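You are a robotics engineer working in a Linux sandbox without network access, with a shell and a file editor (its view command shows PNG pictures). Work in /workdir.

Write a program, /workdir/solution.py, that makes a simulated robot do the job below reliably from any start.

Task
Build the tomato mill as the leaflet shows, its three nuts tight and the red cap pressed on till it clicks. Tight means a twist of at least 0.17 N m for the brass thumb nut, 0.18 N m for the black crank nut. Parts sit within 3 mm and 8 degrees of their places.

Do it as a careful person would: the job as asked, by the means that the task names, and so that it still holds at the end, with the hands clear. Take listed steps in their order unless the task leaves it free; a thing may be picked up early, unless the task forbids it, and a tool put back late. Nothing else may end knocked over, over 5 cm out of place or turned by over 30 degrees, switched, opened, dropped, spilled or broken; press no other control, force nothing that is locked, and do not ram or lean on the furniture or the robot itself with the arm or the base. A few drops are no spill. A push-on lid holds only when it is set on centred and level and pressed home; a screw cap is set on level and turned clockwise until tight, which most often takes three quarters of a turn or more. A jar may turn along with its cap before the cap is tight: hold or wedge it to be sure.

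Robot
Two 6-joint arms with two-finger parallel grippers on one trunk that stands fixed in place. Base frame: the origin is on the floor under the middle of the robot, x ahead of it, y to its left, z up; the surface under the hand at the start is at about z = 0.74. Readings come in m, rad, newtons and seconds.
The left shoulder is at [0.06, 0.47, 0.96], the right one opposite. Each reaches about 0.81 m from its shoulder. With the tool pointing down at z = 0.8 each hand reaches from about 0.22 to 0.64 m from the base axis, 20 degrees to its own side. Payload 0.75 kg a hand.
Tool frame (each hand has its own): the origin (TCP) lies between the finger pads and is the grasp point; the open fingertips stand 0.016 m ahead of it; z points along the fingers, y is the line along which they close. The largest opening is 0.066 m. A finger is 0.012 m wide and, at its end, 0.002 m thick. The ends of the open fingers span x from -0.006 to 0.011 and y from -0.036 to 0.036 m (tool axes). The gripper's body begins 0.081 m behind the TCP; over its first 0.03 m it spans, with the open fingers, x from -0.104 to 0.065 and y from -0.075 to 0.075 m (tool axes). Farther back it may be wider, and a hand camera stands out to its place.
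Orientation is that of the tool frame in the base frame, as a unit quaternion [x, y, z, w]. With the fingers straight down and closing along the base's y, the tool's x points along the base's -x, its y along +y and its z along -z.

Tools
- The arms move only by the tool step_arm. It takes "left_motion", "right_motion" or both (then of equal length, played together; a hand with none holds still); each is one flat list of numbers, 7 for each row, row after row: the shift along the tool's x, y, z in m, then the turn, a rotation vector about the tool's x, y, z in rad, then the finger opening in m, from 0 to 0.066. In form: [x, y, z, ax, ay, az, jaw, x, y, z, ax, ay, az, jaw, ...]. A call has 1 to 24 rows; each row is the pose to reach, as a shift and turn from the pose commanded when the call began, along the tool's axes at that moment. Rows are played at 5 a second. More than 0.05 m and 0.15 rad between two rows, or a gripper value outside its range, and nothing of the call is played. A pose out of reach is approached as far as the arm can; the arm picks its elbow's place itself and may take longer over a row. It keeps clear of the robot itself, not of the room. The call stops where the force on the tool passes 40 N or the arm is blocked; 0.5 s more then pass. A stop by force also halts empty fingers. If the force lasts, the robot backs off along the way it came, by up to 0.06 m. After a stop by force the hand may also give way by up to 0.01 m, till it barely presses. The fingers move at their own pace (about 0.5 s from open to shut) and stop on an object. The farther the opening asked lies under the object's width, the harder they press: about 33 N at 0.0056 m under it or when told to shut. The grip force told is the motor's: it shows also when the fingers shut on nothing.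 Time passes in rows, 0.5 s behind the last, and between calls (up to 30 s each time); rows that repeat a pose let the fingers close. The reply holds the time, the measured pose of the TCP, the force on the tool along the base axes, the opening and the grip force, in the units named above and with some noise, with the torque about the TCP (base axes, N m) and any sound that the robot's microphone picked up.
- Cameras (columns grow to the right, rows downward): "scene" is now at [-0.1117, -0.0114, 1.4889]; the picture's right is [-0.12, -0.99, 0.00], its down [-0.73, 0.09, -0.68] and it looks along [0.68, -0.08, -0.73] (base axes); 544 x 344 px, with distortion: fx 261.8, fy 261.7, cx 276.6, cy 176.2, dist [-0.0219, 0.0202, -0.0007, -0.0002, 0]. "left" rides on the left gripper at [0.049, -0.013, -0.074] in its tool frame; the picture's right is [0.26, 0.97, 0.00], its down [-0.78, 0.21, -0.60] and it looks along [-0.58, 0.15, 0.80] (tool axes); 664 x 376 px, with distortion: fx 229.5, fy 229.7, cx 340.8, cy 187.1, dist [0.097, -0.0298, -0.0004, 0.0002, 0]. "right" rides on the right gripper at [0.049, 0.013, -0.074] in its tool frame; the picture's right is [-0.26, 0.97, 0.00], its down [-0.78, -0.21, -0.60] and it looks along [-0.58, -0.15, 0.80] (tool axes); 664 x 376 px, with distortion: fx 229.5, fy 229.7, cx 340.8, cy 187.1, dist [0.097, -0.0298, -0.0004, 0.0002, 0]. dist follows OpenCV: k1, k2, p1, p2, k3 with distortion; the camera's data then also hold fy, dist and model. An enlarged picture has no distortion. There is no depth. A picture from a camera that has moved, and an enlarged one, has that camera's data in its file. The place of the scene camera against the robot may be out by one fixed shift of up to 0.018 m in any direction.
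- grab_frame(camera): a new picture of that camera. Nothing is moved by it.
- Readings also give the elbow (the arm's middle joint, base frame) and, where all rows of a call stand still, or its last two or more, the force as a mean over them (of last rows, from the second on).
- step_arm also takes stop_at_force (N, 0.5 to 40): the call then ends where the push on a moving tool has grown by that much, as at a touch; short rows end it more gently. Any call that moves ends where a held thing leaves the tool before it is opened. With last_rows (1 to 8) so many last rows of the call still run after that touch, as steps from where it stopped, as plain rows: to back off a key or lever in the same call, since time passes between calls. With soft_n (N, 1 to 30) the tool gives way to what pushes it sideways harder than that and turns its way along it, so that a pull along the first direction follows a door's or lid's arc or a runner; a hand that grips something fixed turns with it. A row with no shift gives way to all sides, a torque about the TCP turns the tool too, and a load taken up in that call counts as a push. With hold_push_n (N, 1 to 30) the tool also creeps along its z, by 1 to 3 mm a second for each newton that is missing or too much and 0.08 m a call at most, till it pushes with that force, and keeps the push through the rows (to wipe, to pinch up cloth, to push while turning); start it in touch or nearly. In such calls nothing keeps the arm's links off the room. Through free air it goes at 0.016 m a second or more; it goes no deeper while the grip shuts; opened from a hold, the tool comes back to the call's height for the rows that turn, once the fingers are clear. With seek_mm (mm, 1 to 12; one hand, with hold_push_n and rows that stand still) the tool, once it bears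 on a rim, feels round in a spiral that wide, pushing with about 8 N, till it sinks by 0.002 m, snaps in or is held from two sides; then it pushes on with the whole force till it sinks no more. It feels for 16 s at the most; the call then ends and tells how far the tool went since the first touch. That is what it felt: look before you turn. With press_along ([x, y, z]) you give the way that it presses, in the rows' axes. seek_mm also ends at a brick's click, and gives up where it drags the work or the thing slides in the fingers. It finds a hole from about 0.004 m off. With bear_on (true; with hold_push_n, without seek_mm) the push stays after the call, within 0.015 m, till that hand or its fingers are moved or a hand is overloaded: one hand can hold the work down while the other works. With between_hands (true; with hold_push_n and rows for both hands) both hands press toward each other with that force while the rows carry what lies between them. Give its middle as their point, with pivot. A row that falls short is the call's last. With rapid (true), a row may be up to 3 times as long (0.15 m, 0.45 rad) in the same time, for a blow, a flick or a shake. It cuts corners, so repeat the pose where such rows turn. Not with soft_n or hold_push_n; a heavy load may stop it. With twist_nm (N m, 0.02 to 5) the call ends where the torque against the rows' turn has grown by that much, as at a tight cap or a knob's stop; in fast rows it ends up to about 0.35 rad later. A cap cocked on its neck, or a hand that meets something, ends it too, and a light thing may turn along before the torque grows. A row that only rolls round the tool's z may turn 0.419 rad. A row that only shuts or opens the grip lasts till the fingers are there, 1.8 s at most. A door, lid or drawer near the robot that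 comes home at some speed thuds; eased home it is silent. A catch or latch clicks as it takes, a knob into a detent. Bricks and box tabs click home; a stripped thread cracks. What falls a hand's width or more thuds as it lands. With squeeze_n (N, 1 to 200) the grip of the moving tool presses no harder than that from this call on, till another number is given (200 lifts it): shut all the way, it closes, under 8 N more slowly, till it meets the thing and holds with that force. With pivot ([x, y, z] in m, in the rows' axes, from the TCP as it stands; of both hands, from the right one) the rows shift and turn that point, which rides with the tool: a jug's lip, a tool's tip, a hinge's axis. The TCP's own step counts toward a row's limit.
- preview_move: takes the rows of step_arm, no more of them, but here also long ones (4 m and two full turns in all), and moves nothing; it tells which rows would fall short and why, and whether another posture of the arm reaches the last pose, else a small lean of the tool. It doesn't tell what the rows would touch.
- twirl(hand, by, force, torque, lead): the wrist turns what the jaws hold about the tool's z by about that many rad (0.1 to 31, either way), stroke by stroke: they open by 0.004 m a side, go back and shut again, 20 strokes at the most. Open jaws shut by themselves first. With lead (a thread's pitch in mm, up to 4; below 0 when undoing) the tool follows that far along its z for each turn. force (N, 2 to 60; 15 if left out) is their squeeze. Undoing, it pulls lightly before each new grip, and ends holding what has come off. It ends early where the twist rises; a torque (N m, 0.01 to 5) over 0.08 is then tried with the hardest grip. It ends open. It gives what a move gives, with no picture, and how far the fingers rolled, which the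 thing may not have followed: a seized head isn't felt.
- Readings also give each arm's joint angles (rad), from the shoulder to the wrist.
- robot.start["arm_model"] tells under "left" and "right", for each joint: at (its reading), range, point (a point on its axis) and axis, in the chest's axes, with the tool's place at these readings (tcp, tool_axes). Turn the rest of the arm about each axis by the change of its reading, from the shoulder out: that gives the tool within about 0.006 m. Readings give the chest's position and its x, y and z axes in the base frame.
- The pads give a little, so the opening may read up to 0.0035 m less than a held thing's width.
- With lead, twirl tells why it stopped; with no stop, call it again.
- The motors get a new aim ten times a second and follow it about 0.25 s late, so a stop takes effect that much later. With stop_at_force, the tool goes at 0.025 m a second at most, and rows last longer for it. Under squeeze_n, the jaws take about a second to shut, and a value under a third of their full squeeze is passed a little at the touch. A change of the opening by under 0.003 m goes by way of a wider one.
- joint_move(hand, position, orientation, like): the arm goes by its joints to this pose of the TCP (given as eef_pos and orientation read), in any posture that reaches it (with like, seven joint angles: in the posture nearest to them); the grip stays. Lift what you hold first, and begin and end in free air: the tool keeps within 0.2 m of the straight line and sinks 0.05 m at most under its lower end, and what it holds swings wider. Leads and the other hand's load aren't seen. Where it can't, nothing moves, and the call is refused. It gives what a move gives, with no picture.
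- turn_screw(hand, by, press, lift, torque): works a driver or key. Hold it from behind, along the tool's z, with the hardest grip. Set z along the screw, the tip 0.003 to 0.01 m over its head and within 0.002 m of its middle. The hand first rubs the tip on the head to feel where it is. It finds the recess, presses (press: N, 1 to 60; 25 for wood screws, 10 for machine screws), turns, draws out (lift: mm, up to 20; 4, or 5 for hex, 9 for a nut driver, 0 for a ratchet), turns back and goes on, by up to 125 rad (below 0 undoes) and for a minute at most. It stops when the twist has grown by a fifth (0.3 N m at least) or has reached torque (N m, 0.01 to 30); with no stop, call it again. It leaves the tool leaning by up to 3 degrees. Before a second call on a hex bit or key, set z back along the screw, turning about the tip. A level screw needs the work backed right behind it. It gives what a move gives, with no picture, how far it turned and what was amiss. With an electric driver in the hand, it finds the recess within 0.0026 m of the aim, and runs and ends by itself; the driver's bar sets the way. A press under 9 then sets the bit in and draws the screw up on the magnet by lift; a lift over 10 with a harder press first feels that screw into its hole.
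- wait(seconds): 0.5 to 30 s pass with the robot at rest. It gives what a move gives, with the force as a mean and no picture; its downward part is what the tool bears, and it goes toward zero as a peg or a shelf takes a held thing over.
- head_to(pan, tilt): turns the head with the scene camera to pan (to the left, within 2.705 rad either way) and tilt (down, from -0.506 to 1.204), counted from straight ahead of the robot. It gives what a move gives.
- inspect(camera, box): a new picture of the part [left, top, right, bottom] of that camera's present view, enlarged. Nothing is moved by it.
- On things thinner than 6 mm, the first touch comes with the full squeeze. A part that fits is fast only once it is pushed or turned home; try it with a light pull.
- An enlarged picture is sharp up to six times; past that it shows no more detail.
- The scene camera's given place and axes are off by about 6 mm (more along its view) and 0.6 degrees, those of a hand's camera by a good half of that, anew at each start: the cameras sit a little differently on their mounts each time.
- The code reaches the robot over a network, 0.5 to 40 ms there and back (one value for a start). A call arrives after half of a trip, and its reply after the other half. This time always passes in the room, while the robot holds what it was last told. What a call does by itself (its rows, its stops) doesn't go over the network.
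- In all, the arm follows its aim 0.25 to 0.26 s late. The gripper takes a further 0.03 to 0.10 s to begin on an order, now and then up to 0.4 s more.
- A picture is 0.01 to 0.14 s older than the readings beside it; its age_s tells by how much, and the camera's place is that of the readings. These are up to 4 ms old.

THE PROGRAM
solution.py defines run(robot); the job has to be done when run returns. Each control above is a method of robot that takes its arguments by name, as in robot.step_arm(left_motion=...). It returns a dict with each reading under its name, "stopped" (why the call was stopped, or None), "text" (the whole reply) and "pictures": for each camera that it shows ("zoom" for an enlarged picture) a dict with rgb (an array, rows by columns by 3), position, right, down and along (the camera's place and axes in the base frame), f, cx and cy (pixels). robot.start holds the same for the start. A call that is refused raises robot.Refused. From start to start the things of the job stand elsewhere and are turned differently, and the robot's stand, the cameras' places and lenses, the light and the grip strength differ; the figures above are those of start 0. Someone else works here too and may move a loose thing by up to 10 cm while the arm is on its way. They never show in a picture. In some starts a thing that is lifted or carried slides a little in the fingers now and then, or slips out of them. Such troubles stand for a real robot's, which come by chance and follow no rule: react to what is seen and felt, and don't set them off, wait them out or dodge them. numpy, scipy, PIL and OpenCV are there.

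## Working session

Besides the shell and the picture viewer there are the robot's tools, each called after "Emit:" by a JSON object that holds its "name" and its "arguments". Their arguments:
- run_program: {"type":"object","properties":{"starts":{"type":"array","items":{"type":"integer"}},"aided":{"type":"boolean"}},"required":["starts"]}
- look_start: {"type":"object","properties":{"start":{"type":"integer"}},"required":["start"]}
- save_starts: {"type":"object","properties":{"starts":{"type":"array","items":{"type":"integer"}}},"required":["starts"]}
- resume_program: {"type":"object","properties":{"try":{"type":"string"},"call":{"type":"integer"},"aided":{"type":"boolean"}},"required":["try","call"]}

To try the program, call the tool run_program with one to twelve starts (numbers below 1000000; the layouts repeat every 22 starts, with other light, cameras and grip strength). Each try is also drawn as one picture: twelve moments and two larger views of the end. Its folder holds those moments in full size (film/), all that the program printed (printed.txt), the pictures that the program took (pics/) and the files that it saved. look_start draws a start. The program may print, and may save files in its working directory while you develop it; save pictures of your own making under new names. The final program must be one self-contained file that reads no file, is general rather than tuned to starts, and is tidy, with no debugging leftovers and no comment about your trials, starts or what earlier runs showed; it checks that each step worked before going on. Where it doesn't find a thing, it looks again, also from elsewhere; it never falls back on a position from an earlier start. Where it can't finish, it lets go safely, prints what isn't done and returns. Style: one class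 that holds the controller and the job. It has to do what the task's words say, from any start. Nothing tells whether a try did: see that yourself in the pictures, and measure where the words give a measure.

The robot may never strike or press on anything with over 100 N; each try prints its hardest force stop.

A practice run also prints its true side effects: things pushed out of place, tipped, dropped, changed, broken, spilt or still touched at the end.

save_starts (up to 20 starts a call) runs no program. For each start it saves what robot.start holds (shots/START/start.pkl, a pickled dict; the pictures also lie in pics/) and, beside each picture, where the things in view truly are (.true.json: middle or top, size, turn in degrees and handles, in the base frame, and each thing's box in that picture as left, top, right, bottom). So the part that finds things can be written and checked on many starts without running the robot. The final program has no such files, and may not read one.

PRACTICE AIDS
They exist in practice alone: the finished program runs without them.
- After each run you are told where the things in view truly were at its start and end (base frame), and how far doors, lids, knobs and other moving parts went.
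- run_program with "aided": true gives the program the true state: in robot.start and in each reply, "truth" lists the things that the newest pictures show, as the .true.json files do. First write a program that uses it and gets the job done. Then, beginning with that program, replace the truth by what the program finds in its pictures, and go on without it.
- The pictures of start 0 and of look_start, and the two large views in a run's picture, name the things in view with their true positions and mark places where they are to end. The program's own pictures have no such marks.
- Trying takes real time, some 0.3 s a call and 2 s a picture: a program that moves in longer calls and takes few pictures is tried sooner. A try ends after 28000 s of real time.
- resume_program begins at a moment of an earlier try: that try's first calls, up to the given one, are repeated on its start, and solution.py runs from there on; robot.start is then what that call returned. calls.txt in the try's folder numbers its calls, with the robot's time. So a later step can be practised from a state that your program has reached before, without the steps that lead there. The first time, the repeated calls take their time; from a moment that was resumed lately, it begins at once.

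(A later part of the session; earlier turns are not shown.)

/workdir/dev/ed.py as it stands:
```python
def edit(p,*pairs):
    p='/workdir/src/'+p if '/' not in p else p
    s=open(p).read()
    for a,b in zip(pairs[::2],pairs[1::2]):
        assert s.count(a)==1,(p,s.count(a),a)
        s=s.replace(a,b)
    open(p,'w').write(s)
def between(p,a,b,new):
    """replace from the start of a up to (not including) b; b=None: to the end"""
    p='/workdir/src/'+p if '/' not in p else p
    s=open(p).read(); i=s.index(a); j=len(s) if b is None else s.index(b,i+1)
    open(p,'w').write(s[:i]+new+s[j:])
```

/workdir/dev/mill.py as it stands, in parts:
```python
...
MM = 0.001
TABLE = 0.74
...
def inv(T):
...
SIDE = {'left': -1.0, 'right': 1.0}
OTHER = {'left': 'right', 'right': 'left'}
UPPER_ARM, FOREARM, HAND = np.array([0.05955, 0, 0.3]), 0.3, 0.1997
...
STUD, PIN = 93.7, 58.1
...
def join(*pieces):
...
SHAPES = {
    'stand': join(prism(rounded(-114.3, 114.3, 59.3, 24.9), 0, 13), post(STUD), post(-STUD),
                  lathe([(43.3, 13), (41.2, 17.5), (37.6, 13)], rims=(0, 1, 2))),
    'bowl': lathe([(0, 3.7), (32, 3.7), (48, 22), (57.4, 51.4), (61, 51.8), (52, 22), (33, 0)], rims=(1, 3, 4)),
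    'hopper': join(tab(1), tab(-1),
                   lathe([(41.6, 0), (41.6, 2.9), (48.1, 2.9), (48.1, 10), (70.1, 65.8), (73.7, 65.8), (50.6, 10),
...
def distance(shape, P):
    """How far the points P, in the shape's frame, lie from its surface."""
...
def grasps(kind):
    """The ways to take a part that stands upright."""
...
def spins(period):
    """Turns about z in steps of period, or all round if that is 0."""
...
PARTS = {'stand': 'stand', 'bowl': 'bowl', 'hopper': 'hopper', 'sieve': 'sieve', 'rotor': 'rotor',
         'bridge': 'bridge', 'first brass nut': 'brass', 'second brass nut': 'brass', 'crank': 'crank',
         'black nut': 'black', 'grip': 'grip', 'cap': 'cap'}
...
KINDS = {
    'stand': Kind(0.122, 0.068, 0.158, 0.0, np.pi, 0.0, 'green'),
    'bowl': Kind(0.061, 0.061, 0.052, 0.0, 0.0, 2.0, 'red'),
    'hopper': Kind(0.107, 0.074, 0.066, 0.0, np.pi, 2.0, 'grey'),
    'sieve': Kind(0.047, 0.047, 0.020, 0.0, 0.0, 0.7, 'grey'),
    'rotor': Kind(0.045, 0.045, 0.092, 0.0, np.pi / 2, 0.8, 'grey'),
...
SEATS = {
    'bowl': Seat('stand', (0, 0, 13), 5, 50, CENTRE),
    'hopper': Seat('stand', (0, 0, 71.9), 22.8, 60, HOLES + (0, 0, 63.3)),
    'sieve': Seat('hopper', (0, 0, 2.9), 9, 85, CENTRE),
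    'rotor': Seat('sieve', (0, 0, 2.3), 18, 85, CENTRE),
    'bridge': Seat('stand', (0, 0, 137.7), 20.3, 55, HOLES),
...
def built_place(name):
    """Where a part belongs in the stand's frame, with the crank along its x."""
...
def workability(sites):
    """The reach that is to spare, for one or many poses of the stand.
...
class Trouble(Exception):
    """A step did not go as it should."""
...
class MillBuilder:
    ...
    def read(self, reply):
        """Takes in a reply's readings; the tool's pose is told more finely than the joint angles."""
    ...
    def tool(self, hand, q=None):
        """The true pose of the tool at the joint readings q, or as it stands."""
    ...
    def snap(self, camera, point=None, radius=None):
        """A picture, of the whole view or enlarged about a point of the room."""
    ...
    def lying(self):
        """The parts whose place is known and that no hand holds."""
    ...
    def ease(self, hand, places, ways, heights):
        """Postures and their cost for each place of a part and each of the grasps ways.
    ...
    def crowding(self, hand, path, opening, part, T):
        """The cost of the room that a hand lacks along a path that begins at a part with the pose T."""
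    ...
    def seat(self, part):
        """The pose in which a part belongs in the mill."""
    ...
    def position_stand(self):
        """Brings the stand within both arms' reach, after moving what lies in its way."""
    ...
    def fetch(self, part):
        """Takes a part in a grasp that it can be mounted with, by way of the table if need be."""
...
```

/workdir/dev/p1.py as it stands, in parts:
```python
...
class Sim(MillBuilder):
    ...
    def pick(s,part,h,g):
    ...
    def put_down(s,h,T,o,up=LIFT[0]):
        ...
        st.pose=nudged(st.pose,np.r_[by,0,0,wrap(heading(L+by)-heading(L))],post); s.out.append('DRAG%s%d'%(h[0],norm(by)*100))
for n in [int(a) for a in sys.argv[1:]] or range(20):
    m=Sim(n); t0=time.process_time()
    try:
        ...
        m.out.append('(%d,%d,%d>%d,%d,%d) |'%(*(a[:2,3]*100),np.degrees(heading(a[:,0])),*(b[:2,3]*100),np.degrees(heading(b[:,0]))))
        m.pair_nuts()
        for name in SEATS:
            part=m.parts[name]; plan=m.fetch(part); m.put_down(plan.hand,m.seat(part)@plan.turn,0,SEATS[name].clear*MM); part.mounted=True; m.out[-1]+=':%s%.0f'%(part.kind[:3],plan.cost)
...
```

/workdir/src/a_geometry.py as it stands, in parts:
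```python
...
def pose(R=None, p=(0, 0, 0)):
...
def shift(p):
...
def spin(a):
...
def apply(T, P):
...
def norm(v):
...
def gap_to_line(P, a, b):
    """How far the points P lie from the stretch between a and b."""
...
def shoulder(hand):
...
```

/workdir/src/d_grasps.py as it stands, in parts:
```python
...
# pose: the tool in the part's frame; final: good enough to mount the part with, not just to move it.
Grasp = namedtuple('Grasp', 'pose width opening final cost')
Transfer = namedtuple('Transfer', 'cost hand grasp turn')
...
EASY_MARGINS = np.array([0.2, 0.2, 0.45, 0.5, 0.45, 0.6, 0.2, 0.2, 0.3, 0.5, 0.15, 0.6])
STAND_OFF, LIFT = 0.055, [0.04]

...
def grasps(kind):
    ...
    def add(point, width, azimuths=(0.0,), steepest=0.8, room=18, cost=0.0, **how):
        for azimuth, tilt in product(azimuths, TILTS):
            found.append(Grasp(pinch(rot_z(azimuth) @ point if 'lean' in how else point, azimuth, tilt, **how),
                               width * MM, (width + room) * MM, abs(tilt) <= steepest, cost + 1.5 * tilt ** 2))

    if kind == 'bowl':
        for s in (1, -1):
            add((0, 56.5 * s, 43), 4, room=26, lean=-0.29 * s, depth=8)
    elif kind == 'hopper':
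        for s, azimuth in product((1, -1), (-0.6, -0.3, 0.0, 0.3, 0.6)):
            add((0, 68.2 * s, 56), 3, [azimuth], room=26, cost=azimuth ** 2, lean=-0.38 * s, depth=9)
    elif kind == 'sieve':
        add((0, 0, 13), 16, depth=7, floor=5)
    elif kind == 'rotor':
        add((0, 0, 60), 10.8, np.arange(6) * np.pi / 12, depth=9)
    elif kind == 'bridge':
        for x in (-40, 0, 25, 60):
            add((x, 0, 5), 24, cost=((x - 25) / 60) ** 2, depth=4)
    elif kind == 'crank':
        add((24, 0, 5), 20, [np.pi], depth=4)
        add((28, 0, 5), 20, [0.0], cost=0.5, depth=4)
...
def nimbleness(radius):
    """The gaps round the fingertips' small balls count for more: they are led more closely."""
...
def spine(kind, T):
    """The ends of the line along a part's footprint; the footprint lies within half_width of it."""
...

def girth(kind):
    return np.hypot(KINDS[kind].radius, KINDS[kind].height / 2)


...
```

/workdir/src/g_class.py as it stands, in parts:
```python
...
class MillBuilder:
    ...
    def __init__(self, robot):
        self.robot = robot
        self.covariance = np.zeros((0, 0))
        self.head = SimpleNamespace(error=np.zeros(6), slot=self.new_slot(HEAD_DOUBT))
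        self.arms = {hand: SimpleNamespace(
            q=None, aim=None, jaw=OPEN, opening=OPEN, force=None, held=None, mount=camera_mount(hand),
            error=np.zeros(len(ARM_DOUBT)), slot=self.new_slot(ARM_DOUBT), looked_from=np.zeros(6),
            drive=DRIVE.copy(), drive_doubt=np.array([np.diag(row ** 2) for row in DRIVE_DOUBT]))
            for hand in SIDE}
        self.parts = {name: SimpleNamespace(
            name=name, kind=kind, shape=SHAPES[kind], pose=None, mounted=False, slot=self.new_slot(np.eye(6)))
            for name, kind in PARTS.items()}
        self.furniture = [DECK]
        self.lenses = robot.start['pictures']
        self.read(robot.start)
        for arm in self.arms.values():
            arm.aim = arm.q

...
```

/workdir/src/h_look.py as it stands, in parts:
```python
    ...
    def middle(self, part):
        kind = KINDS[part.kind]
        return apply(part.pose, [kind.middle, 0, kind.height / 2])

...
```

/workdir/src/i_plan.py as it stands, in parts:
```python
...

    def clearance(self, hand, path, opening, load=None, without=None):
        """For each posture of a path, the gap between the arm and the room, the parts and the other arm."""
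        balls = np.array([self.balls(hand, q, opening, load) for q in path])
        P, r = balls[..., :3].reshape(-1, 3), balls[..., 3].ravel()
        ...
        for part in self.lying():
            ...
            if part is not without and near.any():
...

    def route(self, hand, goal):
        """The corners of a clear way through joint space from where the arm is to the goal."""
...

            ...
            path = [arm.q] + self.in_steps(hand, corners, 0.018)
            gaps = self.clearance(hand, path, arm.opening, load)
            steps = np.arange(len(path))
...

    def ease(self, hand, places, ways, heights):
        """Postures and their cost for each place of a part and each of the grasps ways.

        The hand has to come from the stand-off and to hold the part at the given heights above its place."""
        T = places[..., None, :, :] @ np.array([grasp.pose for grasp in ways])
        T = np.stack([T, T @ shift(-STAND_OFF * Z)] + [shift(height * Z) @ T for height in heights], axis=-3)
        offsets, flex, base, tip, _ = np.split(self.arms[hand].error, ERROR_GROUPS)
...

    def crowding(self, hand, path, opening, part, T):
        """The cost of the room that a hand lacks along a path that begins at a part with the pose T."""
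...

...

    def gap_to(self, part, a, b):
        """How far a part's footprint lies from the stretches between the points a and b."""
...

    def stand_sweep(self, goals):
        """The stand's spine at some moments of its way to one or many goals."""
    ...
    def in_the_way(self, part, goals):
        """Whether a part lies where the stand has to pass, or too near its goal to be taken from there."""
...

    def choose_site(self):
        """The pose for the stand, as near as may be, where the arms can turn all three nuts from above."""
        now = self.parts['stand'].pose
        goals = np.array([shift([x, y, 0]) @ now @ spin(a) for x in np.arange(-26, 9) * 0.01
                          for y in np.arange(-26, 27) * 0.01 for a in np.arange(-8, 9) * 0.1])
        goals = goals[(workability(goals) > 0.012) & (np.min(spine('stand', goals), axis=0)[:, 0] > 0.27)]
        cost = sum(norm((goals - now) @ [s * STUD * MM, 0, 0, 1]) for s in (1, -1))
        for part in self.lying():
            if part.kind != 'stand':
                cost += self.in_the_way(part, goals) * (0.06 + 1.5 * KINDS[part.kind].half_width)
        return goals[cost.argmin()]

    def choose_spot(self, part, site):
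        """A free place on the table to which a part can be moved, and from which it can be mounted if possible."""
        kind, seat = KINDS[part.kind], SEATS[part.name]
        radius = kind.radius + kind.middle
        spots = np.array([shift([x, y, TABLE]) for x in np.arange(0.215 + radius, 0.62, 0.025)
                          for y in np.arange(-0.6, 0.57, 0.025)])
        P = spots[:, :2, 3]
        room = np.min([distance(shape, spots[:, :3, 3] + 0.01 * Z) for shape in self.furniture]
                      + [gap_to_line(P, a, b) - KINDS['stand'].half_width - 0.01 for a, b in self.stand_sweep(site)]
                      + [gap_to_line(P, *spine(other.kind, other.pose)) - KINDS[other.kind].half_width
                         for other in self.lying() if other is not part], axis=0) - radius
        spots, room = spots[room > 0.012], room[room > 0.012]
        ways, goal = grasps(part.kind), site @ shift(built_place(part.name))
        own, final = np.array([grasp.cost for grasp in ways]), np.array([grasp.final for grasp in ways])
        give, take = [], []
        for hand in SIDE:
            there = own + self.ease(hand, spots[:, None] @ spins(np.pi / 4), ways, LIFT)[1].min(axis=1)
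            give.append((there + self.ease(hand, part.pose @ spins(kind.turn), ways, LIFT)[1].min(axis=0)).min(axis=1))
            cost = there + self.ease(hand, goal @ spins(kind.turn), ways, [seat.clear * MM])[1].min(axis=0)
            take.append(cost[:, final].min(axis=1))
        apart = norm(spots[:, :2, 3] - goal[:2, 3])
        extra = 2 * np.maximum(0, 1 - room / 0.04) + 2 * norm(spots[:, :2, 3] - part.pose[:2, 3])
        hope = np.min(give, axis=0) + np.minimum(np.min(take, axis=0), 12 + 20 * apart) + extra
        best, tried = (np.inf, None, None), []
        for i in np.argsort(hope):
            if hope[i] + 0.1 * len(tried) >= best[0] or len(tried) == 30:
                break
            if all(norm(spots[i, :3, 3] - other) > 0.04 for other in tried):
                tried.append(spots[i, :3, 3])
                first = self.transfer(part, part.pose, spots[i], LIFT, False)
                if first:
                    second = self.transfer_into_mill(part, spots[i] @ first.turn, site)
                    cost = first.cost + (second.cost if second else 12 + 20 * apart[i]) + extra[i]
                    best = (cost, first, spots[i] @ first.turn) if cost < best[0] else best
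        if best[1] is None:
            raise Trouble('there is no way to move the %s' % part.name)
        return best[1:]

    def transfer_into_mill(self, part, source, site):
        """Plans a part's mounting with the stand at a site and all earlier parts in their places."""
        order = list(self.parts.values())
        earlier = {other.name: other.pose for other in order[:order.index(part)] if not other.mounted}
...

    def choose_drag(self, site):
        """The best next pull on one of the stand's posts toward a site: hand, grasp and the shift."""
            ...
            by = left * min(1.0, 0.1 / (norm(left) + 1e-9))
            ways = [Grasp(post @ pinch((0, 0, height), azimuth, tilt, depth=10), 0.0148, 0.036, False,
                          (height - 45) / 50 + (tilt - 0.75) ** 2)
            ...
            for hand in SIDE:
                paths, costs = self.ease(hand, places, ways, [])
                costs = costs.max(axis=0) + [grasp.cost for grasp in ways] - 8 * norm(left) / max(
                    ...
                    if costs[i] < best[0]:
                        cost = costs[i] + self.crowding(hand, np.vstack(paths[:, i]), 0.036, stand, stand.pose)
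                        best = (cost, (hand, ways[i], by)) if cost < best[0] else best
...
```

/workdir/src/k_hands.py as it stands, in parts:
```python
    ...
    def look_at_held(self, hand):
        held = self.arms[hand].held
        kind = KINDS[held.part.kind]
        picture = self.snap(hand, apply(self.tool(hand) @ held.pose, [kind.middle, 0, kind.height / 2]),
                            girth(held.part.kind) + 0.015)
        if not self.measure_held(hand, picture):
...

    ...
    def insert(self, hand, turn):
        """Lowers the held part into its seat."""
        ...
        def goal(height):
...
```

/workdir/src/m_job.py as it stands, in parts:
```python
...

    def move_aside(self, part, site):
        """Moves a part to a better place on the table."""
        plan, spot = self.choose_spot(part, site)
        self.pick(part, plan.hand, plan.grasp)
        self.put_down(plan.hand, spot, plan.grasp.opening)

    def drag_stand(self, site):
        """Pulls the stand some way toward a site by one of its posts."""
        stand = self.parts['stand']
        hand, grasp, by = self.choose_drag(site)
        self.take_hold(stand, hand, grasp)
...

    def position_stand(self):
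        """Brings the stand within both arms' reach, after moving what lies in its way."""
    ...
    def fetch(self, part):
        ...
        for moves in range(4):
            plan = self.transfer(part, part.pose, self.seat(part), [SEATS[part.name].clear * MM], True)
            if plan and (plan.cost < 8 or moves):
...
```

```bash
cd /workdir/dev; sed -i 's/^for n in \[int/if __name__=="__main__":\n  for n in [int/' p1.py; python - <<'EOF'
s=open('p1.py').read(); i=s.index("    m=Sim(n); t0"); s=s[:i]+''.join('  '+l+'\n' for l in s[i:].splitlines()); open('p1.py','w').write(s)
EOF
cat > p2.py <<'EOF'
from p1 import *
m=Sim(0); m.position_stand()
for name in ('bowl','hopper'):
    part=m.parts[name]; plan=m.fetch(part); m.put_down(plan.hand,m.seat(part)@plan.turn,0,SEATS[name].clear*MM); part.mounted=True
part=m.parts['sieve']; ways=grasps('sieve'); pl=m.seat(part)@spins(0)
for h in SIDE:
    m.arms[OTHER[h]].q=PARKED
    paths,c=m.ease(h,pl,ways,[0.085]); print(h,c.min(0))
    for i,g in enumerate(ways): print(TILTS[i],np.array([m.crowding(h,paths[j,i],g.opening,part,pl[j]) if c[j,i]<99 else -1 for j in range(24)]).round(1))
EOF
python p2.py
```

```text
left [ inf  inf  inf  inf 0.21 0.08 0.16 0.24  inf]
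0.0 [-1 -1 -1 -1 -1 -1 -1 -1 -1 -1 -1 -1 -1 -1 -1 -1 -1 -1 -1 -1 -1 -1 -1 -1]
0.15 [-1 -1 -1 -1 -1 -1 -1 -1 -1 -1 -1 -1 -1 -1 -1 -1 -1 -1 -1 -1 -1 -1 -1 -1]
0.3 [-1 -1 -1 -1 -1 -1 -1 -1 -1 -1 -1 -1 -1 -1 -1 -1 -1 -1 -1 -1 -1 -1 -1 -1]
0.45 [-1 -1 -1 -1 -1 -1 -1 -1 -1 -1 -1 -1 -1 -1 -1 -1 -1 -1 -1 -1 -1 -1 -1 -1]
0.6 [inf inf inf -1. -1. -1. -1. -1. -1. -1. -1. -1. -1. -1. -1. -1. -1. -1. -1. -1. -1. -1. -1. inf]
0.7 [inf inf inf -1. -1. -1. -1. -1. -1. -1. -1. -1. -1. -1. -1. -1. -1. -1. -1. -1. -1. -1. inf inf]
0.8 [inf inf inf inf -1. -1. -1. -1. -1. -1. -1. -1. -1. -1. -1. -1. -1. -1. -1. -1. -1. -1. inf inf]
0.9 [-1. -1. inf inf -1. -1. -1. -1. -1. -1. -1. -1. -1. -1. -1. -1. -1. -1. -1. -1. -1. inf inf inf]
-0.2 [-1 -1 -1 -1 -1 -1 -1 -1 -1 -1 -1 -1 -1 -1 -1 -1 -1 -1 -1 -1 -1 -1 -1 -1]
right [0.   0.   0.   0.07 0.17 0.2  0.22 0.24 0.01]
0.0 [ 0.  0.  0.  0.  0.  0.  0.  0.  0.  0.  0.  0.  0.  0.  0.  0.  0.  0.  0. -1. -1.  0.  0.  0.]
0.15 [ 0.  0.  0.  0.  0.  0.  0.  0.  0.  0.  0.  0.  0.  0.  0.  0.  0.  0.  0. -1. -1.  0.  0.  0.]
0.3 [ 1.3  inf  0.4  0.5  0.5  0.4  0.4  0.4  0.5  0.5  0.4  inf  1.3  inf  0.4  0.5  0.5  0.4  0.4 -1.  -1.   0.5  0.4  inf]
0.45 [inf inf inf inf inf inf inf inf inf inf inf inf inf inf inf inf inf -1. -1. -1. -1. -1. -1. inf]
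0.6 [inf inf inf inf inf inf inf -1. inf inf inf inf inf inf inf inf -1. -1. -1. -1. -1. -1. -1. -1.]
0.7 [inf inf inf inf inf inf inf -1. -1. inf inf inf inf inf inf -1. -1. -1. -1. -1. -1. -1. -1. -1.]
0.8 [inf inf inf inf inf inf inf -1. -1. inf inf inf inf inf inf -1. -1. -1. -1. -1. -1. -1. -1. -1.]
0.9 [-1. inf inf inf inf inf inf -1. -1. inf inf inf inf inf inf -1. -1. -1. -1. -1. -1. -1. -1. -1.]
-0.2 [ inf  0.7  0.3  0.8  0.7  0.1  0.   0.1  0.7  0.8  0.3  0.7  inf  0.7  0.3  0.8  0.7  0.1  0.  -1.  -1.   0.8  0.3  0.7]
```

```bash
cd /workdir; python - <<'EOF'
import sys; sys.path.insert(0,'dev')
from ed import *
between('i_plan.py','    def clearance(','    def route(','''    def obstacles(self, without=None, site=None):
        """Kind and pose of all parts but one; with a site, as they will be when that one's turn comes."""
        poses = {part.name: part.pose for part in self.lying() if part is not without}
        if site is not None:
            names = list(PARTS)
            poses.update({name: site @ shift(built_place(name)) for name in names[:names.index(without.name)]
                          if not self.parts[name].mounted})
        return [(PARTS[name], T) for name, T in poses.items()]

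    def clearance(self, hand, path, opening, obstacles, load=None):
        """For each posture of a path, the gap between the arm and the room, the obstacles and the other arm."""
        balls = np.array([self.balls(hand, q, opening, load) for q in path])
        P, r = balls[..., :3].reshape(-1, 3), balls[..., 3].ravel()
        gap = np.min([distance(shape, P) for shape in self.furniture] + [P[:, 2] - TABLE], axis=0) - r
        for kind, T in obstacles:
            near = norm(P - middle_of(kind, T)) - r < girth(kind) + 0.04
            if near.any():
                gap[near] = np.minimum(gap[near], distance(SHAPES[kind], apply(inv(T), P[near])) - r[near])
        other = self.balls(OTHER[hand], self.arms[OTHER[hand]].q, self.arms[OTHER[hand]].opening)
        near = norm(P - other[-10, :3]) < 0.3
        if near.any():
            gap[near] = np.minimum(gap[near], (norm(P[near, None] - other[:, :3]) - other[:, 3]).min(axis=1) - r[near])
        return (gap * nimbleness(r)).reshape(len(path), -1).min(axis=1)

''')
edit('i_plan.py','self.clearance(hand, path, arm.opening, load)','self.clearance(hand, path, arm.opening, self.obstacles(), load)')
between('i_plan.py','    def crowding(','    def gap_to(','''    def crowding(self, hand, path, opening, obstacles, kind, T):
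        """The cost of the room that a hand lacks along a path that begins at a part with the pose T."""
        gap = self.clearance(hand, path[:1], opening, [(kind, T)] + obstacles)[0]
        if gap > 0.004:
            gap = min(gap, self.clearance(hand, path[1:], opening, obstacles).min())
        return 3 * max(0.0, 1 - gap / 0.015) ** 2 if gap > 0.004 else np.inf

    def best_place(self, hand, grasp, kind, places, paths, costs, obstacles):
        """The cost and the pose of that one of a part's like poses at which a grasp works best."""
        least, place = np.inf, None
        for i in np.argsort(costs):
            if costs[i] < least - 0.1:
                cost = costs[i] + self.crowding(hand, paths[i], grasp.opening, obstacles, kind, places[i])
                least, place = (cost, places[i]) if cost < least else (least, place)
        return least, place

    def transfer(self, part, source, target, final, obstacles):
        """The best way for one hand to carry a part to a place on the table or, if final, in the mill; or None."""
        ways, period = [grasp for grasp in grasps(part.kind) if grasp.final or not final], KINDS[part.kind].turn
        ends, options, best = (source @ spins(period), target @ spins(period * final)), [], None
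        for hand in SIDE:
            eased = (self.ease(hand, ends[0], ways, LIFT),
                     self.ease(hand, ends[1], ways, SEATS[part.name].clear * MM if final else LIFT))
            options += [(grasp.cost + sum(cost[:, i].min() for _, cost in eased), hand, grasp,
                         [(paths[:, i], cost[:, i]) for paths, cost in eased]) for i, grasp in enumerate(ways)]
        for hope, hand, grasp, eased in sorted(options, key=lambda option: option[0]):
            if hope >= (best.cost - 0.2 if best else np.inf):
                break
            second, end = self.best_place(hand, grasp, part.kind, ends[1], *eased[1], obstacles)
            if end is not None:
                first, start = self.best_place(hand, grasp, part.kind, ends[0], *eased[0], obstacles)
                if grasp.cost + first + second < (best.cost if best else np.inf):
                    best = Transfer(grasp.cost + first + second, hand,
                                    grasp._replace(pose=inv(source) @ start @ grasp.pose),
                                    inv(target) @ end @ inv(start) @ source)
        return best

''')
edit('i_plan.py',"def ease(self, hand, places, ways, heights):","def ease(self, hand, places, ways, height):",
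"at the given heights above","at the given height above",
"np.stack([T, T @ shift(-STAND_OFF * Z)] + [shift(height * Z) @ T for height in heights], axis=-3)","np.stack([T, T @ shift(-STAND_OFF * Z), shift(height * Z) @ T], axis=-3)",
"self.ease(hand, places, ways, [])","self.ease(hand, places, ways, 0)",
"self.crowding(hand, np.vstack(paths[:, i]), 0.036, stand, stand.pose)","""self.crowding(hand, np.vstack(paths[:, i, :2]), ways[i].opening,
                                                        self.obstacles(stand), 'stand', stand.pose)""")
between('i_plan.py',"        ways, goal = grasps(part.kind), site @","    def choose_drag",'''        ways, goal = grasps(part.kind), site @ shift(built_place(part.name))
        seats, now, later = goal @ spins(kind.turn), self.obstacles(part), self.obstacles(part, site)
        give, take = [], []
        for hand in SIDE:
            there = self.ease(hand, spots[:, None] @ spins(np.pi / 4), ways, LIFT)[1].min(axis=1)
            there += [grasp.cost for grasp in ways]
            give.append((there + self.ease(hand, part.pose @ spins(kind.turn), ways, LIFT)[1].min(axis=0)).min(axis=1))
            paths, costs = self.ease(hand, seats, ways, seat.clear * MM)
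            take.append((there + [self.best_place(hand, grasp, part.kind, seats, paths[:, i], costs[:, i], later)[0]
                                  if grasp.final else np.inf for i, grasp in enumerate(ways)]).min(axis=1))
        detour = 12 + 20 * norm(spots[:, :2, 3] - goal[:2, 3])
        extra = 2 * np.maximum(0, 1 - room / 0.04) + 2 * norm(spots[:, :2, 3] - part.pose[:2, 3])
        hope = np.min(give, axis=0) + np.minimum(np.min(take, axis=0), detour) + extra
        best, tried = (np.inf, None, None), []
        for i in np.argsort(hope):
            if hope[i] + 0.3 * len(tried) >= best[0] or len(tried) == 30:
                break
            if all(norm(spots[i, :3, 3] - other) > 0.03 for other in tried):
                tried.append(spots[i, :3, 3])
                first = self.transfer(part, part.pose, spots[i], False, now)
                if first:
                    second = self.transfer(part, spots[i] @ first.turn, goal, True, later)
                    cost = first.cost + (second.cost if second else detour[i]) + extra[i]
                    best = (cost, first, spots[i] @ first.turn) if cost < best[0] else best
        if best[1] is None:
            raise Trouble('there is no way to move the %s' % part.name)
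        return best[1:]

''')
edit('d_grasps.py',"0.055, [0.04]","0.055, 0.04","16, depth=7, floor=5)","16, steepest=0.3, depth=7, floor=5)","def girth(kind):",'''def middle_of(kind, T):
    return apply(T, [KINDS[kind].middle, 0, KINDS[kind].height / 2])


def girth(kind):''')
edit('h_look.py','''        kind = KINDS[part.kind]
        return apply(part.pose, [kind.middle, 0, kind.height / 2])''','''        return middle_of(part.kind, part.pose)''')
edit('m_job.py',"self.seat(part), [SEATS[part.name].clear * MM], True)","self.seat(part), True, self.obstacles(part))")
edit('k_hands.py','''        kind = KINDS[held.part.kind]
        picture = self.snap(hand, apply(self.tool(hand) @ held.pose, [kind.middle, 0, kind.height / 2]),
                            girth(held.part.kind) + 0.015)''','''        picture = self.snap(hand, middle_of(held.part.kind, self.tool(hand) @ held.pose), girth(held.part.kind) + 0.015)''')
EOF
sed -i 's/LIFT\[0\]/LIFT/g' src/*.py dev/p1.py; ./build.sh; cd dev; (python p1.py 0 1 2 3 4 5 6 7 8 9 > /tmp/a.txt 2>&1 & python p1.py 10 11 12 13 14 15 16 17 18 19 >/tmp/b.txt 2>&1; wait); cat /tmp/a.txt /tmp/b.txt
```

```text
0 r0.2[bri>54,-57] DRAGl9 (45,-9,-96>41,-10,-62) | l0.7:bow1 r0.4:hop1 l0.0[sie>26,7] l0.0[sie>26,2] l0.0[sie>26,5] l0.0[sie>26,5] FAIL there is no way to bring the sieve to the mill 17s
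1 DRAGr6 (46,-14,-75>41,-11,-60) | r0.4:bow0 r0.4:hop0 l0.0[sie>28,7] l0.0[sie>26,5] l0.0[sie>26,5] l0.0[sie>26,5] FAIL there is no way to bring the sieve to the mill 14s
2 l0.0[bra>27,5] DRAGl9 (45,-6,93>42,-10,125) | l0.7:bow1 r0.4:hop0 l0.0[sie>26,12] FAIL there is no way to move the sieve 4s
3 l0.2[bri>57,55] DRAGr9 DRAGl4 (44,0,-95>40,5,-113) | l0.3:bow0 r0.6:hop1 l0.2:sie0 l0.3:rot0 l0.2:bri0 r0.0[bra>37,-12] r0.0:bra0 l0.0:bra0 r0.2[cra>55,-17] r0.2[cra>55,-17] r0.2[cra>55,-17] r0.2[cra>55,-17] FAIL there is no way to bring the crank to the mill 10s
4 r0.0[gri>30,-14] DRAGr9 (46,-5,-82>44,-10,-49) | l0.7:bow1 r0.4:hop0 l0.2[sie>51,7] FAIL there is no way to move the sieve 2s
5 DRAGr9 DRAGr2 (46,3,89>43,10,49) | l0.3:bow0 r0.6:hop1 l0.2:sie0 l0.0:rot0 l0.3:bri3 l0.0:bra0 FAIL there is no way to move the second brass nut 3s
6 r0.0[gri>40,-32] DRAGr9 DRAGr6 (53,-20,-10>39,-13,-6) | r0.3:bow0 r0.4:hop0 l0.0[sie>36,5] l0.0[sie>38,2] l0.0[sie>26,10] l0.0[sie>38,2] FAIL there is no way to bring the sieve to the mill 6s
7 DRAGr7 (47,-12,0>40,-13,-16) | r0.7:bow1 r0.4:hop0 l0.0[sie>26,10] l0.0[sie>33,7] l0.0[sie>33,7] l0.0[sie>33,7] FAIL there is no way to bring the sieve to the mill 11s
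8 r0.2[bri>32,-52] r0.0[bra>25,-2] DRAGr9 l0.5[cap>49,25] DRAGr9 DRAGl7 (53,3,131>39,5,95) | l0.3:bow0 l0.5:hop1 l0.0:sie0 l0.2:rot0 r0.2[bri>52,-19] r0.2:bri1 l0.0:bra0 r0.0:bra1 r0.6:cra6 r0.0[bla>27,-4] r0.5[bla>25,15] r0.5[bla>25,0] r0.5[bla>25,15] FAIL there is no way to bring the black nut to the mill 18s
9 l0.2[bri>54,50] DRAGr9 DRAGr1 (45,6,96>40,9,56) | l0.3:bow0 r0.6:hop1 l0.2:sie0 r0.8[rot>31,-12] r0.6:rot1 l0.2[bri>49,50] l0.2:bri0 l0.0:bra1 r0.6[bra>27,-4] r0.5[bra>27,15] r0.5[bra>27,-4] r0.5[bra>27,15] FAIL there is no way to bring the second brass nut to the mill 19s
10 DRAGr5 (43,-9,-11>41,-11,-26) | l0.4:bow0 r0.4:hop0 l0.0[sie>36,7] l0.0[sie>41,5] l0.0[sie>41,5] l0.0[sie>41,5] FAIL there is no way to bring the sieve to the mill 8s
11 l0.5[bri>54,22] r0.0[bra>30,0] r0.0[gri>47,-34] DRAGr8 DRAGr4 (42,-20,179>39,-13,173) | r0.3:bow0 r0.4:hop0 l0.0[sie>38,5] l0.2[sie>41,2] l0.2[sie>43,2] l0.2[sie>43,2] FAIL there is no way to bring the sieve to the mill 10s
12 DRAGl3 (41,-5,-84>39,-5,-72) | r0.3:bow0 r0.4:hop0 l0.0[sie>26,12] l0.3:sie2 l0.5:rot1 l0.9[bri>47,20] l0.5:bri1 r0.5[bra>50,-19] r0.0:bra0 l0.0:bra1 r0.2[cra>50,-47] r0.2:cra0 r0.2[bla>30,-19] r0.0:bla0 r0.2:gri0 r0.0:cap0 23s
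13 DRAGl9 DRAGl9 l0.3[bow>52,32] DRAGl5 (52,26,-150>42,11,-145) | l0.3:bow0 r0.5:hop0 l0.2:sie0 r0.9[rot>28,22] l0.6:rot1 l0.2:bri1 r0.0[bra>27,-4] r0.3[bra>25,12] r0.3[bra>27,0] r0.3[bra>25,12] FAIL there is no way to bring the first brass nut to the mill 19s
14 r0.2[bri>47,-52] DRAGr7 (45,5,-90>41,5,-113) | l0.3:bow0 r0.5:hop1 l0.2:sie1 l0.2:rot0 r0.2[bri>32,-24] r0.2:bri4 r0.6[bra>60,-32] r0.0:bra0 l0.3[bra>57,27] l0.0:bra0 r0.7[cra>50,-22] r0.0[cra>50,-22] r0.0[cra>50,-22] r0.0[cra>50,-22] FAIL there is no way to bring the crank to the mill 12s
15 r0.2[bri>59,-60] DRAGr9 DRAGr2 (46,-16,-106>40,-12,-72) | r0.3:bow0 r0.4:hop0 l0.0[sie>28,7] l0.0[sie>26,5] l0.0[sie>26,5] l0.0[sie>26,5] FAIL there is no way to bring the sieve to the mill 13s
16 DRAGl1 (39,2,-89>38,3,-86) | l0.3:bow0 r0.6:hop1 l0.2:sie0 l0.2:rot0 l0.2:bri2 l0.5[bra>27,-9] l0.3[bra>27,-9] l0.3[bra>27,-9] l0.3[bra>27,-9] FAIL there is no way to bring the first brass nut to the mill 22s
17 r0.2[bri>32,-29] DRAGr8 (46,-5,-88>41,-5,-62) | l0.4:bow0 r0.4:hop0 l0.2[sie>26,10] l0.3:sie3 l0.5:rot1 r0.2[bri>57,-52] r0.2:bri1 l0.2[bra>25,5] l0.3[bra>25,-9] l0.3[bra>27,-7] l0.3[bra>27,-7] FAIL there is no way to bring the first brass nut to the mill 20s
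18 (39,5,-90>39,5,-90) | l0.3:bow0 r0.6:hop1 l0.2:sie0 l0.2:rot0 l0.0:bri2 r0.0[bra>45,-12] r0.0:bra0 l0.0:bra0 r0.0[cra>55,-27] r0.6:cra1 r0.5[bla>52,-2] r0.5[bla>25,0] r0.5[bla>25,15] r0.5[bla>25,0] FAIL there is no way to bring the black nut to the mill 18s
19 r0.2[bri>59,-60] DRAGl8 (44,-9,-88>41,-11,-61) | l0.7:bow1 r0.4:hop1 l0.0[sie>26,7] l0.0[sie>26,7] l0.0[sie>26,7] l0.0[sie>26,7] FAIL there is no way to bring the sieve to the mill 13s
```

```bash
cd /workdir; python - <<'EOF'
import sys; sys.path.insert(0,'dev')
from ed import *
edit('i_plan.py',"target @ spins(period * final))","target @ spins(min(period, np.pi) * final))")
between('i_plan.py','    def choose_site(','    def choose_drag(','''    def choose_site(self):
        """The pose for the stand, within the arms' reach from above, that takes the least work to get to."""
        now = self.parts['stand'].pose
        sites = np.array([shift([x, y, 0]) @ now @ spin(a) for x in np.arange(-26, 9) * 0.01
                          for y in np.arange(-30, 31) * 0.01 for a in np.arange(-10, 11) * 0.1])
        sites = sites[(workability(sites) > 0.012) & (np.min(spine('stand', sites), axis=0)[:, 0] > 0.27)]
        work = sum(norm((sites - now) @ [s * STUD * MM, 0, 0, 1]) for s in (1, -1)) / 0.1
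        moves = {}
        for part, name in product(self.lying(), SEATS):
            if name == part.name or part.kind == PARTS[name] == 'brass':
                gain = HAND * np.sin(min(0.6, max(grasp.tilt for grasp in grasps(part.kind) if grasp.final)))
                need = []
                for hand in SIDE:
                    serves = norm((sites @ np.r_[built_place(name), 1] - np.r_[shoulder(hand), 1])[:, :2]) < 0.54 + gain
                    far = norm((part.pose[:3, 3] - shoulder(hand))[:2])
                    need.append(np.where(serves, (far > 0.575 + gain) + 2.5 * (far > 0.72), 9))
                moves[part.name, name] = np.maximum(np.min(need, axis=0), self.in_the_way(part, sites))
        first, second = (name for name in SEATS if PARTS[name] == 'brass')
        work += sum(count for (name, _), count in moves.items() if PARTS[name] != 'brass')
        work += np.minimum(moves[first, first] + moves[second, second], moves[first, second] + moves[second, first])
        return sites[work.argmin()]

    def mounting(self, part, source, site):
        """The best way to mount a part from a pose on the table, once its turn has come; or None."""
        goal = self.seat(part) if self.parts[SEATS[part.name].support].mounted else site @ shift(built_place(part.name))
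        return self.transfer(part, source, goal, True, self.obstacles(part, site))

    def choose_spot(self, part, site):
        """A move to a free place on the table, from which the part can be mounted or at least passed on."""
        kind, seat = KINDS[part.kind], SEATS[part.name]
        radius = kind.radius + kind.middle
        spots = np.array([shift([x, y, TABLE]) for x in np.arange(0.215 + radius, 0.62, 0.025)
                          for y in np.arange(-0.6, 0.57, 0.025)])
        room = np.min([distance(shape, spots[:, :3, 3] + 0.01 * Z) for shape in self.furniture]
                      + [norm(spots[:, :2, 3] - p[:2]) + radius - 0.025 for p in [part.pose[:3, 3]] + part.visited]
                      + [gap_to_line(spots[:, :2, 3], *spine(other.kind, other.pose)) - KINDS[other.kind].half_width
                         for other in self.lying() if other is not part], axis=0) - radius
        spots, room = spots[room > 0.012], room[room > 0.012]
        swept = np.min([gap_to_line(spots[:, :2, 3], a, b) for a, b in self.stand_sweep(site)], axis=0)
        swept = swept < KINDS['stand'].half_width + radius + 0.02
        ways, seats = grasps(part.kind), site @ shift(built_place(part.name)) @ spins(min(kind.turn, np.pi))
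        now, later = self.obstacles(part), self.obstacles(part, site)
        give, take, detour = [], [], []
        for hand in SIDE:
            there = self.ease(hand, spots[:, None] @ spins(np.pi / 4), ways, LIFT)[1].min(axis=1)
            there += [grasp.cost for grasp in ways]
            give.append((there + self.ease(hand, part.pose @ spins(kind.turn), ways, LIFT)[1].min(axis=0)).min(axis=1))
            paths, costs = self.ease(hand, seats, ways, seat.clear * MM)
            mount = [self.best_place(hand, grasp, part.kind, seats, paths[:, i], costs[:, i], later)[0]
                     if grasp.final else np.inf for i, grasp in enumerate(ways)]
            take.append((there + mount).min(axis=1) + np.where(swept, np.inf, 0))
            detour.append(10 + min(mount) + np.minimum(3 * there.min(axis=1), 10)
                          + 10 * norm(spots[:, :2, 3] - shoulder(hand)[:2]))
        detour = np.min(detour, axis=0)
        extra = 2 * np.maximum(0, 1 - room / 0.04) + 2 * norm(spots[:, :2, 3] - part.pose[:2, 3])
        hope = np.min(give, axis=0) + np.minimum(np.min(take, axis=0), detour) + extra
        best, tried = (np.inf, None, None), []
        for i in np.argsort(hope):
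            if hope[i] + 0.3 * len(tried) >= best[0] or len(tried) == 30:
                break
            if all(norm(spots[i, :3, 3] - other) > 0.03 for other in tried):
                tried.append(spots[i, :3, 3])
                first = self.transfer(part, part.pose, spots[i], False, now)
                if first:
                    second = not swept[i] and self.mounting(part, spots[i] @ first.turn, site)
                    cost = first.cost + (second.cost if second else detour[i]) + extra[i]
                    best = (cost, first, spots[i] @ first.turn) if cost < best[0] else best
        return best

''')
edit('d_grasps.py',"'pose width opening final cost'","'pose width opening tilt final cost'","(width + room) * MM, abs","(width + room) * MM, tilt, abs")
edit('i_plan.py',"0.0148, 0.036, False,","0.0148, 0.036, tilt, False,")
edit('g_class.py',"pose=None, mounted=False,","pose=None, mounted=False, visited=[],")
between('m_job.py','    def move_aside','    def drag_stand','''    def move_aside(self, part, site):
        """Moves a part to a better place on the table, if there is a way to."""
        _, plan, spot = self.choose_spot(part, site)
        if plan:
            part.visited.append(part.pose[:3, 3])
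            self.pick(part, plan.hand, plan.grasp)
            self.put_down(plan.hand, spot, plan.grasp.opening)
        return plan is not None

''')
between('m_job.py','    def position_stand',None,'''    def handy(self, part, site):
        plan = self.mounting(part, part.pose, site)
        return plan is not None and plan.cost < 8

    def lay_out(self):
        """Brings the stand within the arms' reach, and each part to where it can be mounted from."""
        stand = self.parts['stand']
        site = stand.pose if workability(stand.pose) > 0.01 and False else self.choose_site()
        self.pair_nuts(site)
        awkward = [part for part in self.lying() if part is not stand and not self.handy(part, site)]
        for _ in range(30):
            arrived = workability(stand.pose) > 0 and max(
                norm((stand.pose - site) @ [s * STUD * MM, 0, 0, 1]) for s in (1, -1)) < 0.015
            site = stand.pose if arrived else site
            blocking = [part for part in self.lying() if part is not stand and self.in_the_way(part, site)]
            moved = next((part for part in blocking + awkward
                          if len(part.visited) < 3 and self.move_aside(part, site)), None)
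            if moved:
                awkward = [part for part in awkward if part is not moved] + [moved] * (not self.handy(moved, site))
            elif arrived:
                stand.mounted = True
                return
            else:
                self.drag_stand(site)
        raise Trouble('the stand does not come within reach')

    def fetch(self, part):
        """Takes a part in a grasp that it can be mounted with, by way of the table if need be."""
        site = self.parts['stand'].pose
        for moves in range(4):
            plan = self.mounting(part, part.pose, site)
            if plan and (plan.cost < 10 or moves):
                self.pick(part, plan.hand, plan.grasp)
                return plan
            if not self.move_aside(part, site):
                break
        raise Trouble('there is no way to bring the %s to the mill' % part.name)

    def pair_nuts(self, site):
        """Gives each stud the brass nut that lies nearer to its side."""
        one, two = (part for part in self.parts.values() if part.kind == 'brass')
        if (one.pose - two.pose)[1, 3] * site[1, 0] < 0:
            one.pose, two.pose, one.slot, two.slot = two.pose, one.pose, two.slot, one.slot

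''')
edit('/workdir/dev/p1.py',"m.position_stand()","m.lay_out()","          m.pair_nuts()\n","")
EOF
./build.sh; cd dev; cat > pp.sh <<'EOF'
export OMP_NUM_THREADS=1 OPENBLAS_NUM_THREADS=1
(python p1.py 0 1 2 3 4 5 6 7 8 9 > /tmp/a.txt 2>&1 & python p1.py 10 11 12 13 14 15 16 17 18 19 >/tmp/b.txt 2>&1; wait); cat /tmp/a.txt /tmp/b.txt
EOF
bash pp.sh
```

```text
0 r0.2[bri>54,-57] r0.3[bra>55,-27] r0.5[cra>33,-59] DRAGr9 DRAGr5 (45,-9,-96>36,-4,-57) | l0.3:bow0 r0.4:hop0 l0.2:sie2 l0.7:rot1 r0.2[bri>49,-49] r0.2:bri0 r0.0:bra0 l0.0:bra0 r0.0[cra>60,-57] r0.2:cra0 r0.0:bla0 r0.2:gri0 r0.0:cap0 7s
1 r0.2[bri>49,-60] r0.5[bra>57,-24] l0.7[bra>57,25] DRAGr9 DRAGr5 (46,-14,-75>36,-4,-55) | r0.5:bow1 r0.4:hop0 l0.3:sie2 l0.3:rot0 r0.2[bri>32,-29] r0.2:bri0 r0.0:bra0 l0.0:bra0 r0.0[cra>43,-42] r0.0:cra0 r0.0:bla1 FAIL there is no way to bring the grip to the mill 10s
2 r0.2[bri>59,-54] l0.0[bra>42,25] r0.6[bra>55,-19] r0.5[cra>30,-22] DRAGr9 DRAGr4 (45,-6,93>37,-3,129) | l0.3:bow0 r0.4:hop0 l0.3:sie2 l0.3:rot0 r0.2[bri>44,-32] r0.2:bri0 FAIL there is no way to bring the first brass nut to the mill 5s
3 l0.2[bri>57,55] r0.7[bla>27,15] r0.5[bla>22,10] DRAGr9 l0.2[bla>25,0] DRAGl4 (44,0,-95>40,5,-113) | l0.3:bow0 r0.6:hop1 l0.2:sie0 l0.3:rot0 l0.2:bri0 FAIL there is no way to bring the first brass nut to the mill 9s
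4 r0.2[bri>39,-60] r0.0[gri>30,-17] r0.3[bra>60,-39] DRAGr9 DRAGr9 (46,-5,-82>36,-4,-82) | l0.3[bow>55,0] l0.3:bow0 r0.4:hop0 l0.2:sie2 l0.5:rot1 r0.8:bri4 r0.0:bra0 l0.0:bra0 r0.6:cra1 r0.0:bla0 r0.2:gri1 r0.0:cap0 5s
5 r0.2[bri>57,-47] r0.6[cap>54,-9] DRAGl9 DRAGl9 DRAGl4 DRAGl1 (46,3,89>30,0,49) | l0.3:bow0 r0.4:hop0 l0.3:sie1 l0.0:rot0 r0.0[bri>32,-24] r0.0:bri1 FAIL there is no way to bring the first brass nut to the mill 8s
6 l0.3[bow>45,15] l0.2[bri>32,35] r0.0[gri>30,-17] r0.5[cap>52,-32] DRAGr9 DRAGr9 DRAGr4 DRAGl2 (53,-20,-10>36,-4,-32) | l0.3:bow0 r0.4:hop0 l0.3:sie1 l0.5:rot0 l0.2:bri1 r0.0:bra0 l0.0:bra0 r0.6[cra>55,2] l0.8:cra3 FAIL there is no way to bring the black nut to the mill 10s
7 r0.2[bri>54,-39] l0.3[bra>52,17] DRAGr9 DRAGr5 (47,-12,0>34,-5,-18) | l0.3:bow0 r0.4:hop0 l0.3:sie1 l0.5:rot1 r0.2[bri>32,-39] r0.2:bri0 r0.0:bra0 l0.0:bra0 r0.2[cra>45,-29] r0.0:cra0 r0.0:bla0 l0.3[gri>25,7] l0.3:gri0 r0.2[cap>32,-49] r0.2:cap0 13s
8 r0.2[bri>32,-52] r0.0[bra>50,-12] DRAGl9 DRAGl9 DRAGl9 DRAGl5 DRAGl2 (53,3,131>31,0,142) | l0.3:bow0 l0.4:hop1 l0.0:sie0 l0.2:rot0 r0.2[bri>54,-27] r0.2:bri0 l0.6[bra>47,-2] l0.6[bra>45,7] l0.0:bra0 r0.0:bra0 r0.0:cra1 r0.0:bla0 l0.5[gri>50,0] l0.5:gri0 l0.3:cap0 6s
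9 l0.2[bri>59,50] r0.0[bra>27,-14] r0.8[cra>53,-52] DRAGr9 DRAGl7 r0.4[hop>34,-29] DRAGr3 (45,6,96>35,-1,91) | l0.4:bow0 r0.4:hop0 l0.2:sie1 r0.8[rot>53,2] r0.7:rot1 l0.2[bri>47,50] l0.2:bri1 l0.0:bra1 r0.0:bra1 r0.0:cra0 r0.0:bla0 l0.0[gri>25,15] l0.2:gri0 r0.9[cap>47,0] l0.5:cap3 16s
10 r0.2[bri>47,-60] l0.6[bra>50,12] DRAGr9 DRAGr2 (43,-9,-11>37,-4,-38) | l0.3:bow0 r0.4:hop0 l0.2:sie2 l0.6:rot1 r0.2:bri1 r0.0:bra0 l0.0:bra0 r0.7:cra2 r0.0:bla0 r0.2:gri0 r0.2:cap0 3s
11 l0.5[bri>54,22] r0.0[bra>57,-27] r0.0[gri>50,-34] DRAGr9 DRAGr9 DRAGl8 (42,-20,179>33,-6,163) | l0.3:bow0 r0.4:hop0 l0.3:sie1 l0.6:rot1 l0.5:bri1 l0.0:bra0 r0.0:bra0 r0.7:cra2 r0.0:bla0 r0.0:gri0 r0.0:cap0 2s
12 r0.3[bra>52,-17] r0.0[bla>32,-22] DRAGl6 DRAGr2 (41,-5,-84>36,-3,-78) | r0.3:bow0 r0.4:hop0 l0.2:sie2 l0.3:rot0 FAIL there is no way to bring the bridge to the mill 113s
13 r0.2[bri>57,-44] r0.6[cra>53,-9] DRAGl9 DRAGl9 l0.3[bow>45,32] DRAGl9 DRAGl7 DRAGl2 (52,26,-150>33,0,-139) | l0.3:bow0 r0.4:hop0 l0.2:sie1 l0.5:rot1 r0.2[bri>42,-22] r0.2:bri0 r0.0:bra0 l0.0:bra1 r0.5[cra>35,-27] r0.2:cra1 r0.0:bla0 l0.2[gri>27,15] l0.5:gri1 r0.7[cap>52,2] l0.8[cap>54,10] l0.5:cap0 11s
14 r0.2[bri>59,-47] r0.6[bra>60,-34] l0.3[bra>60,35] r0.5[bla>55,-19] DRAGl9 r0.2[cap>49,-12] DRAGl5 DRAGl3 (45,5,-90>35,-2,-107) | l0.3:bow0 r0.5:hop1 l0.2:sie0 l0.3:rot0 r0.0[bri>34,-29] r0.0:bri1 r0.0:bra0 l0.0:bra0 r0.7[cra>50,-32] r0.2:cra0 r0.0:bla0 l0.5[gri>25,7] l0.2:gri1 r0.7[cap>27,17] l0.8[cap>34,17] l0.2:cap0 17s
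15 l0.3[bow>32,17] l0.3[bri>49,37] DRAGr9 DRAGr9 DRAGr7 DRAGr6 (46,-16,-106>35,-3,-112) | r0.4:bow0 r0.4:hop0 l0.3[sie>26,12] l0.2:sie0 r0.6[rot>53,-2] r0.5:rot1 l0.8:bri4 r0.0:bra0 l0.0:bra0 r0.8:cra3 r0.0:bla0 r0.5:gri1 l0.5[cap>27,7] l0.2:cap0 6s
16 l0.5[bra>52,15] r0.6[bla>30,15] r0.6[bla>22,-7] DRAGr9 (39,2,-89>35,6,-122) | l0.3:bow0 r0.4:hop0 l0.2:sie1 l0.0:rot0 l0.2:bri2 l0.0:bra0 l0.0:bra0 r0.0[cra>40,-39] r0.0[cra>33,-42] r0.0[cra>30,-49] r0.0[cra>30,-60] FAIL there is no way to bring the crank to the mill 33s
17 r0.2[bri>32,-29] l0.2[bra>25,5] r0.7[cap>54,-22] r0.0[bra>25,-12] DRAGr9 DRAGr9 (46,-5,-88>37,-3,-88) | l0.3[bow>27,17] l0.3:bow0 r0.5:hop0 l0.2:sie1 l0.5:rot1 r0.2[bri>57,-52] r0.2:bri0 r0.0:bra1 l0.0:bra0 r0.5[cra>45,-29] r0.2:cra1 r0.0:bla0 l0.5[gri>25,5] l0.6:gri1 r0.2[cap>27,-14] r0.2:cap1 14s
18 l0.6[bla>52,15] l0.3[gri>60,17] (39,5,-90>39,5,-90) | l0.3:bow0 r0.6:hop1 l0.2:sie0 l0.2:rot0 l0.0:bri2 FAIL there is no way to bring the first brass nut to the mill 2s
19 r0.2[bri>59,-60] l0.0[gri>25,7] r0.7[bra>22,-7] r0.2[bra>30,-19] DRAGr9 DRAGr6 (44,-9,-88>34,-5,-49) | r0.3:bow1 r0.4:hop0 l0.3:sie2 l0.3:rot0 r0.2[bri>34,-34] r0.2:bri0 r0.0:bra0 r0.0:bra0 l0.9[cra>53,-12] r0.2:cra1 r0.0:bla0 l0.5[gri>30,12] l0.6:gri1 FAIL there is no way to bring the cap to the mill 12s
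```

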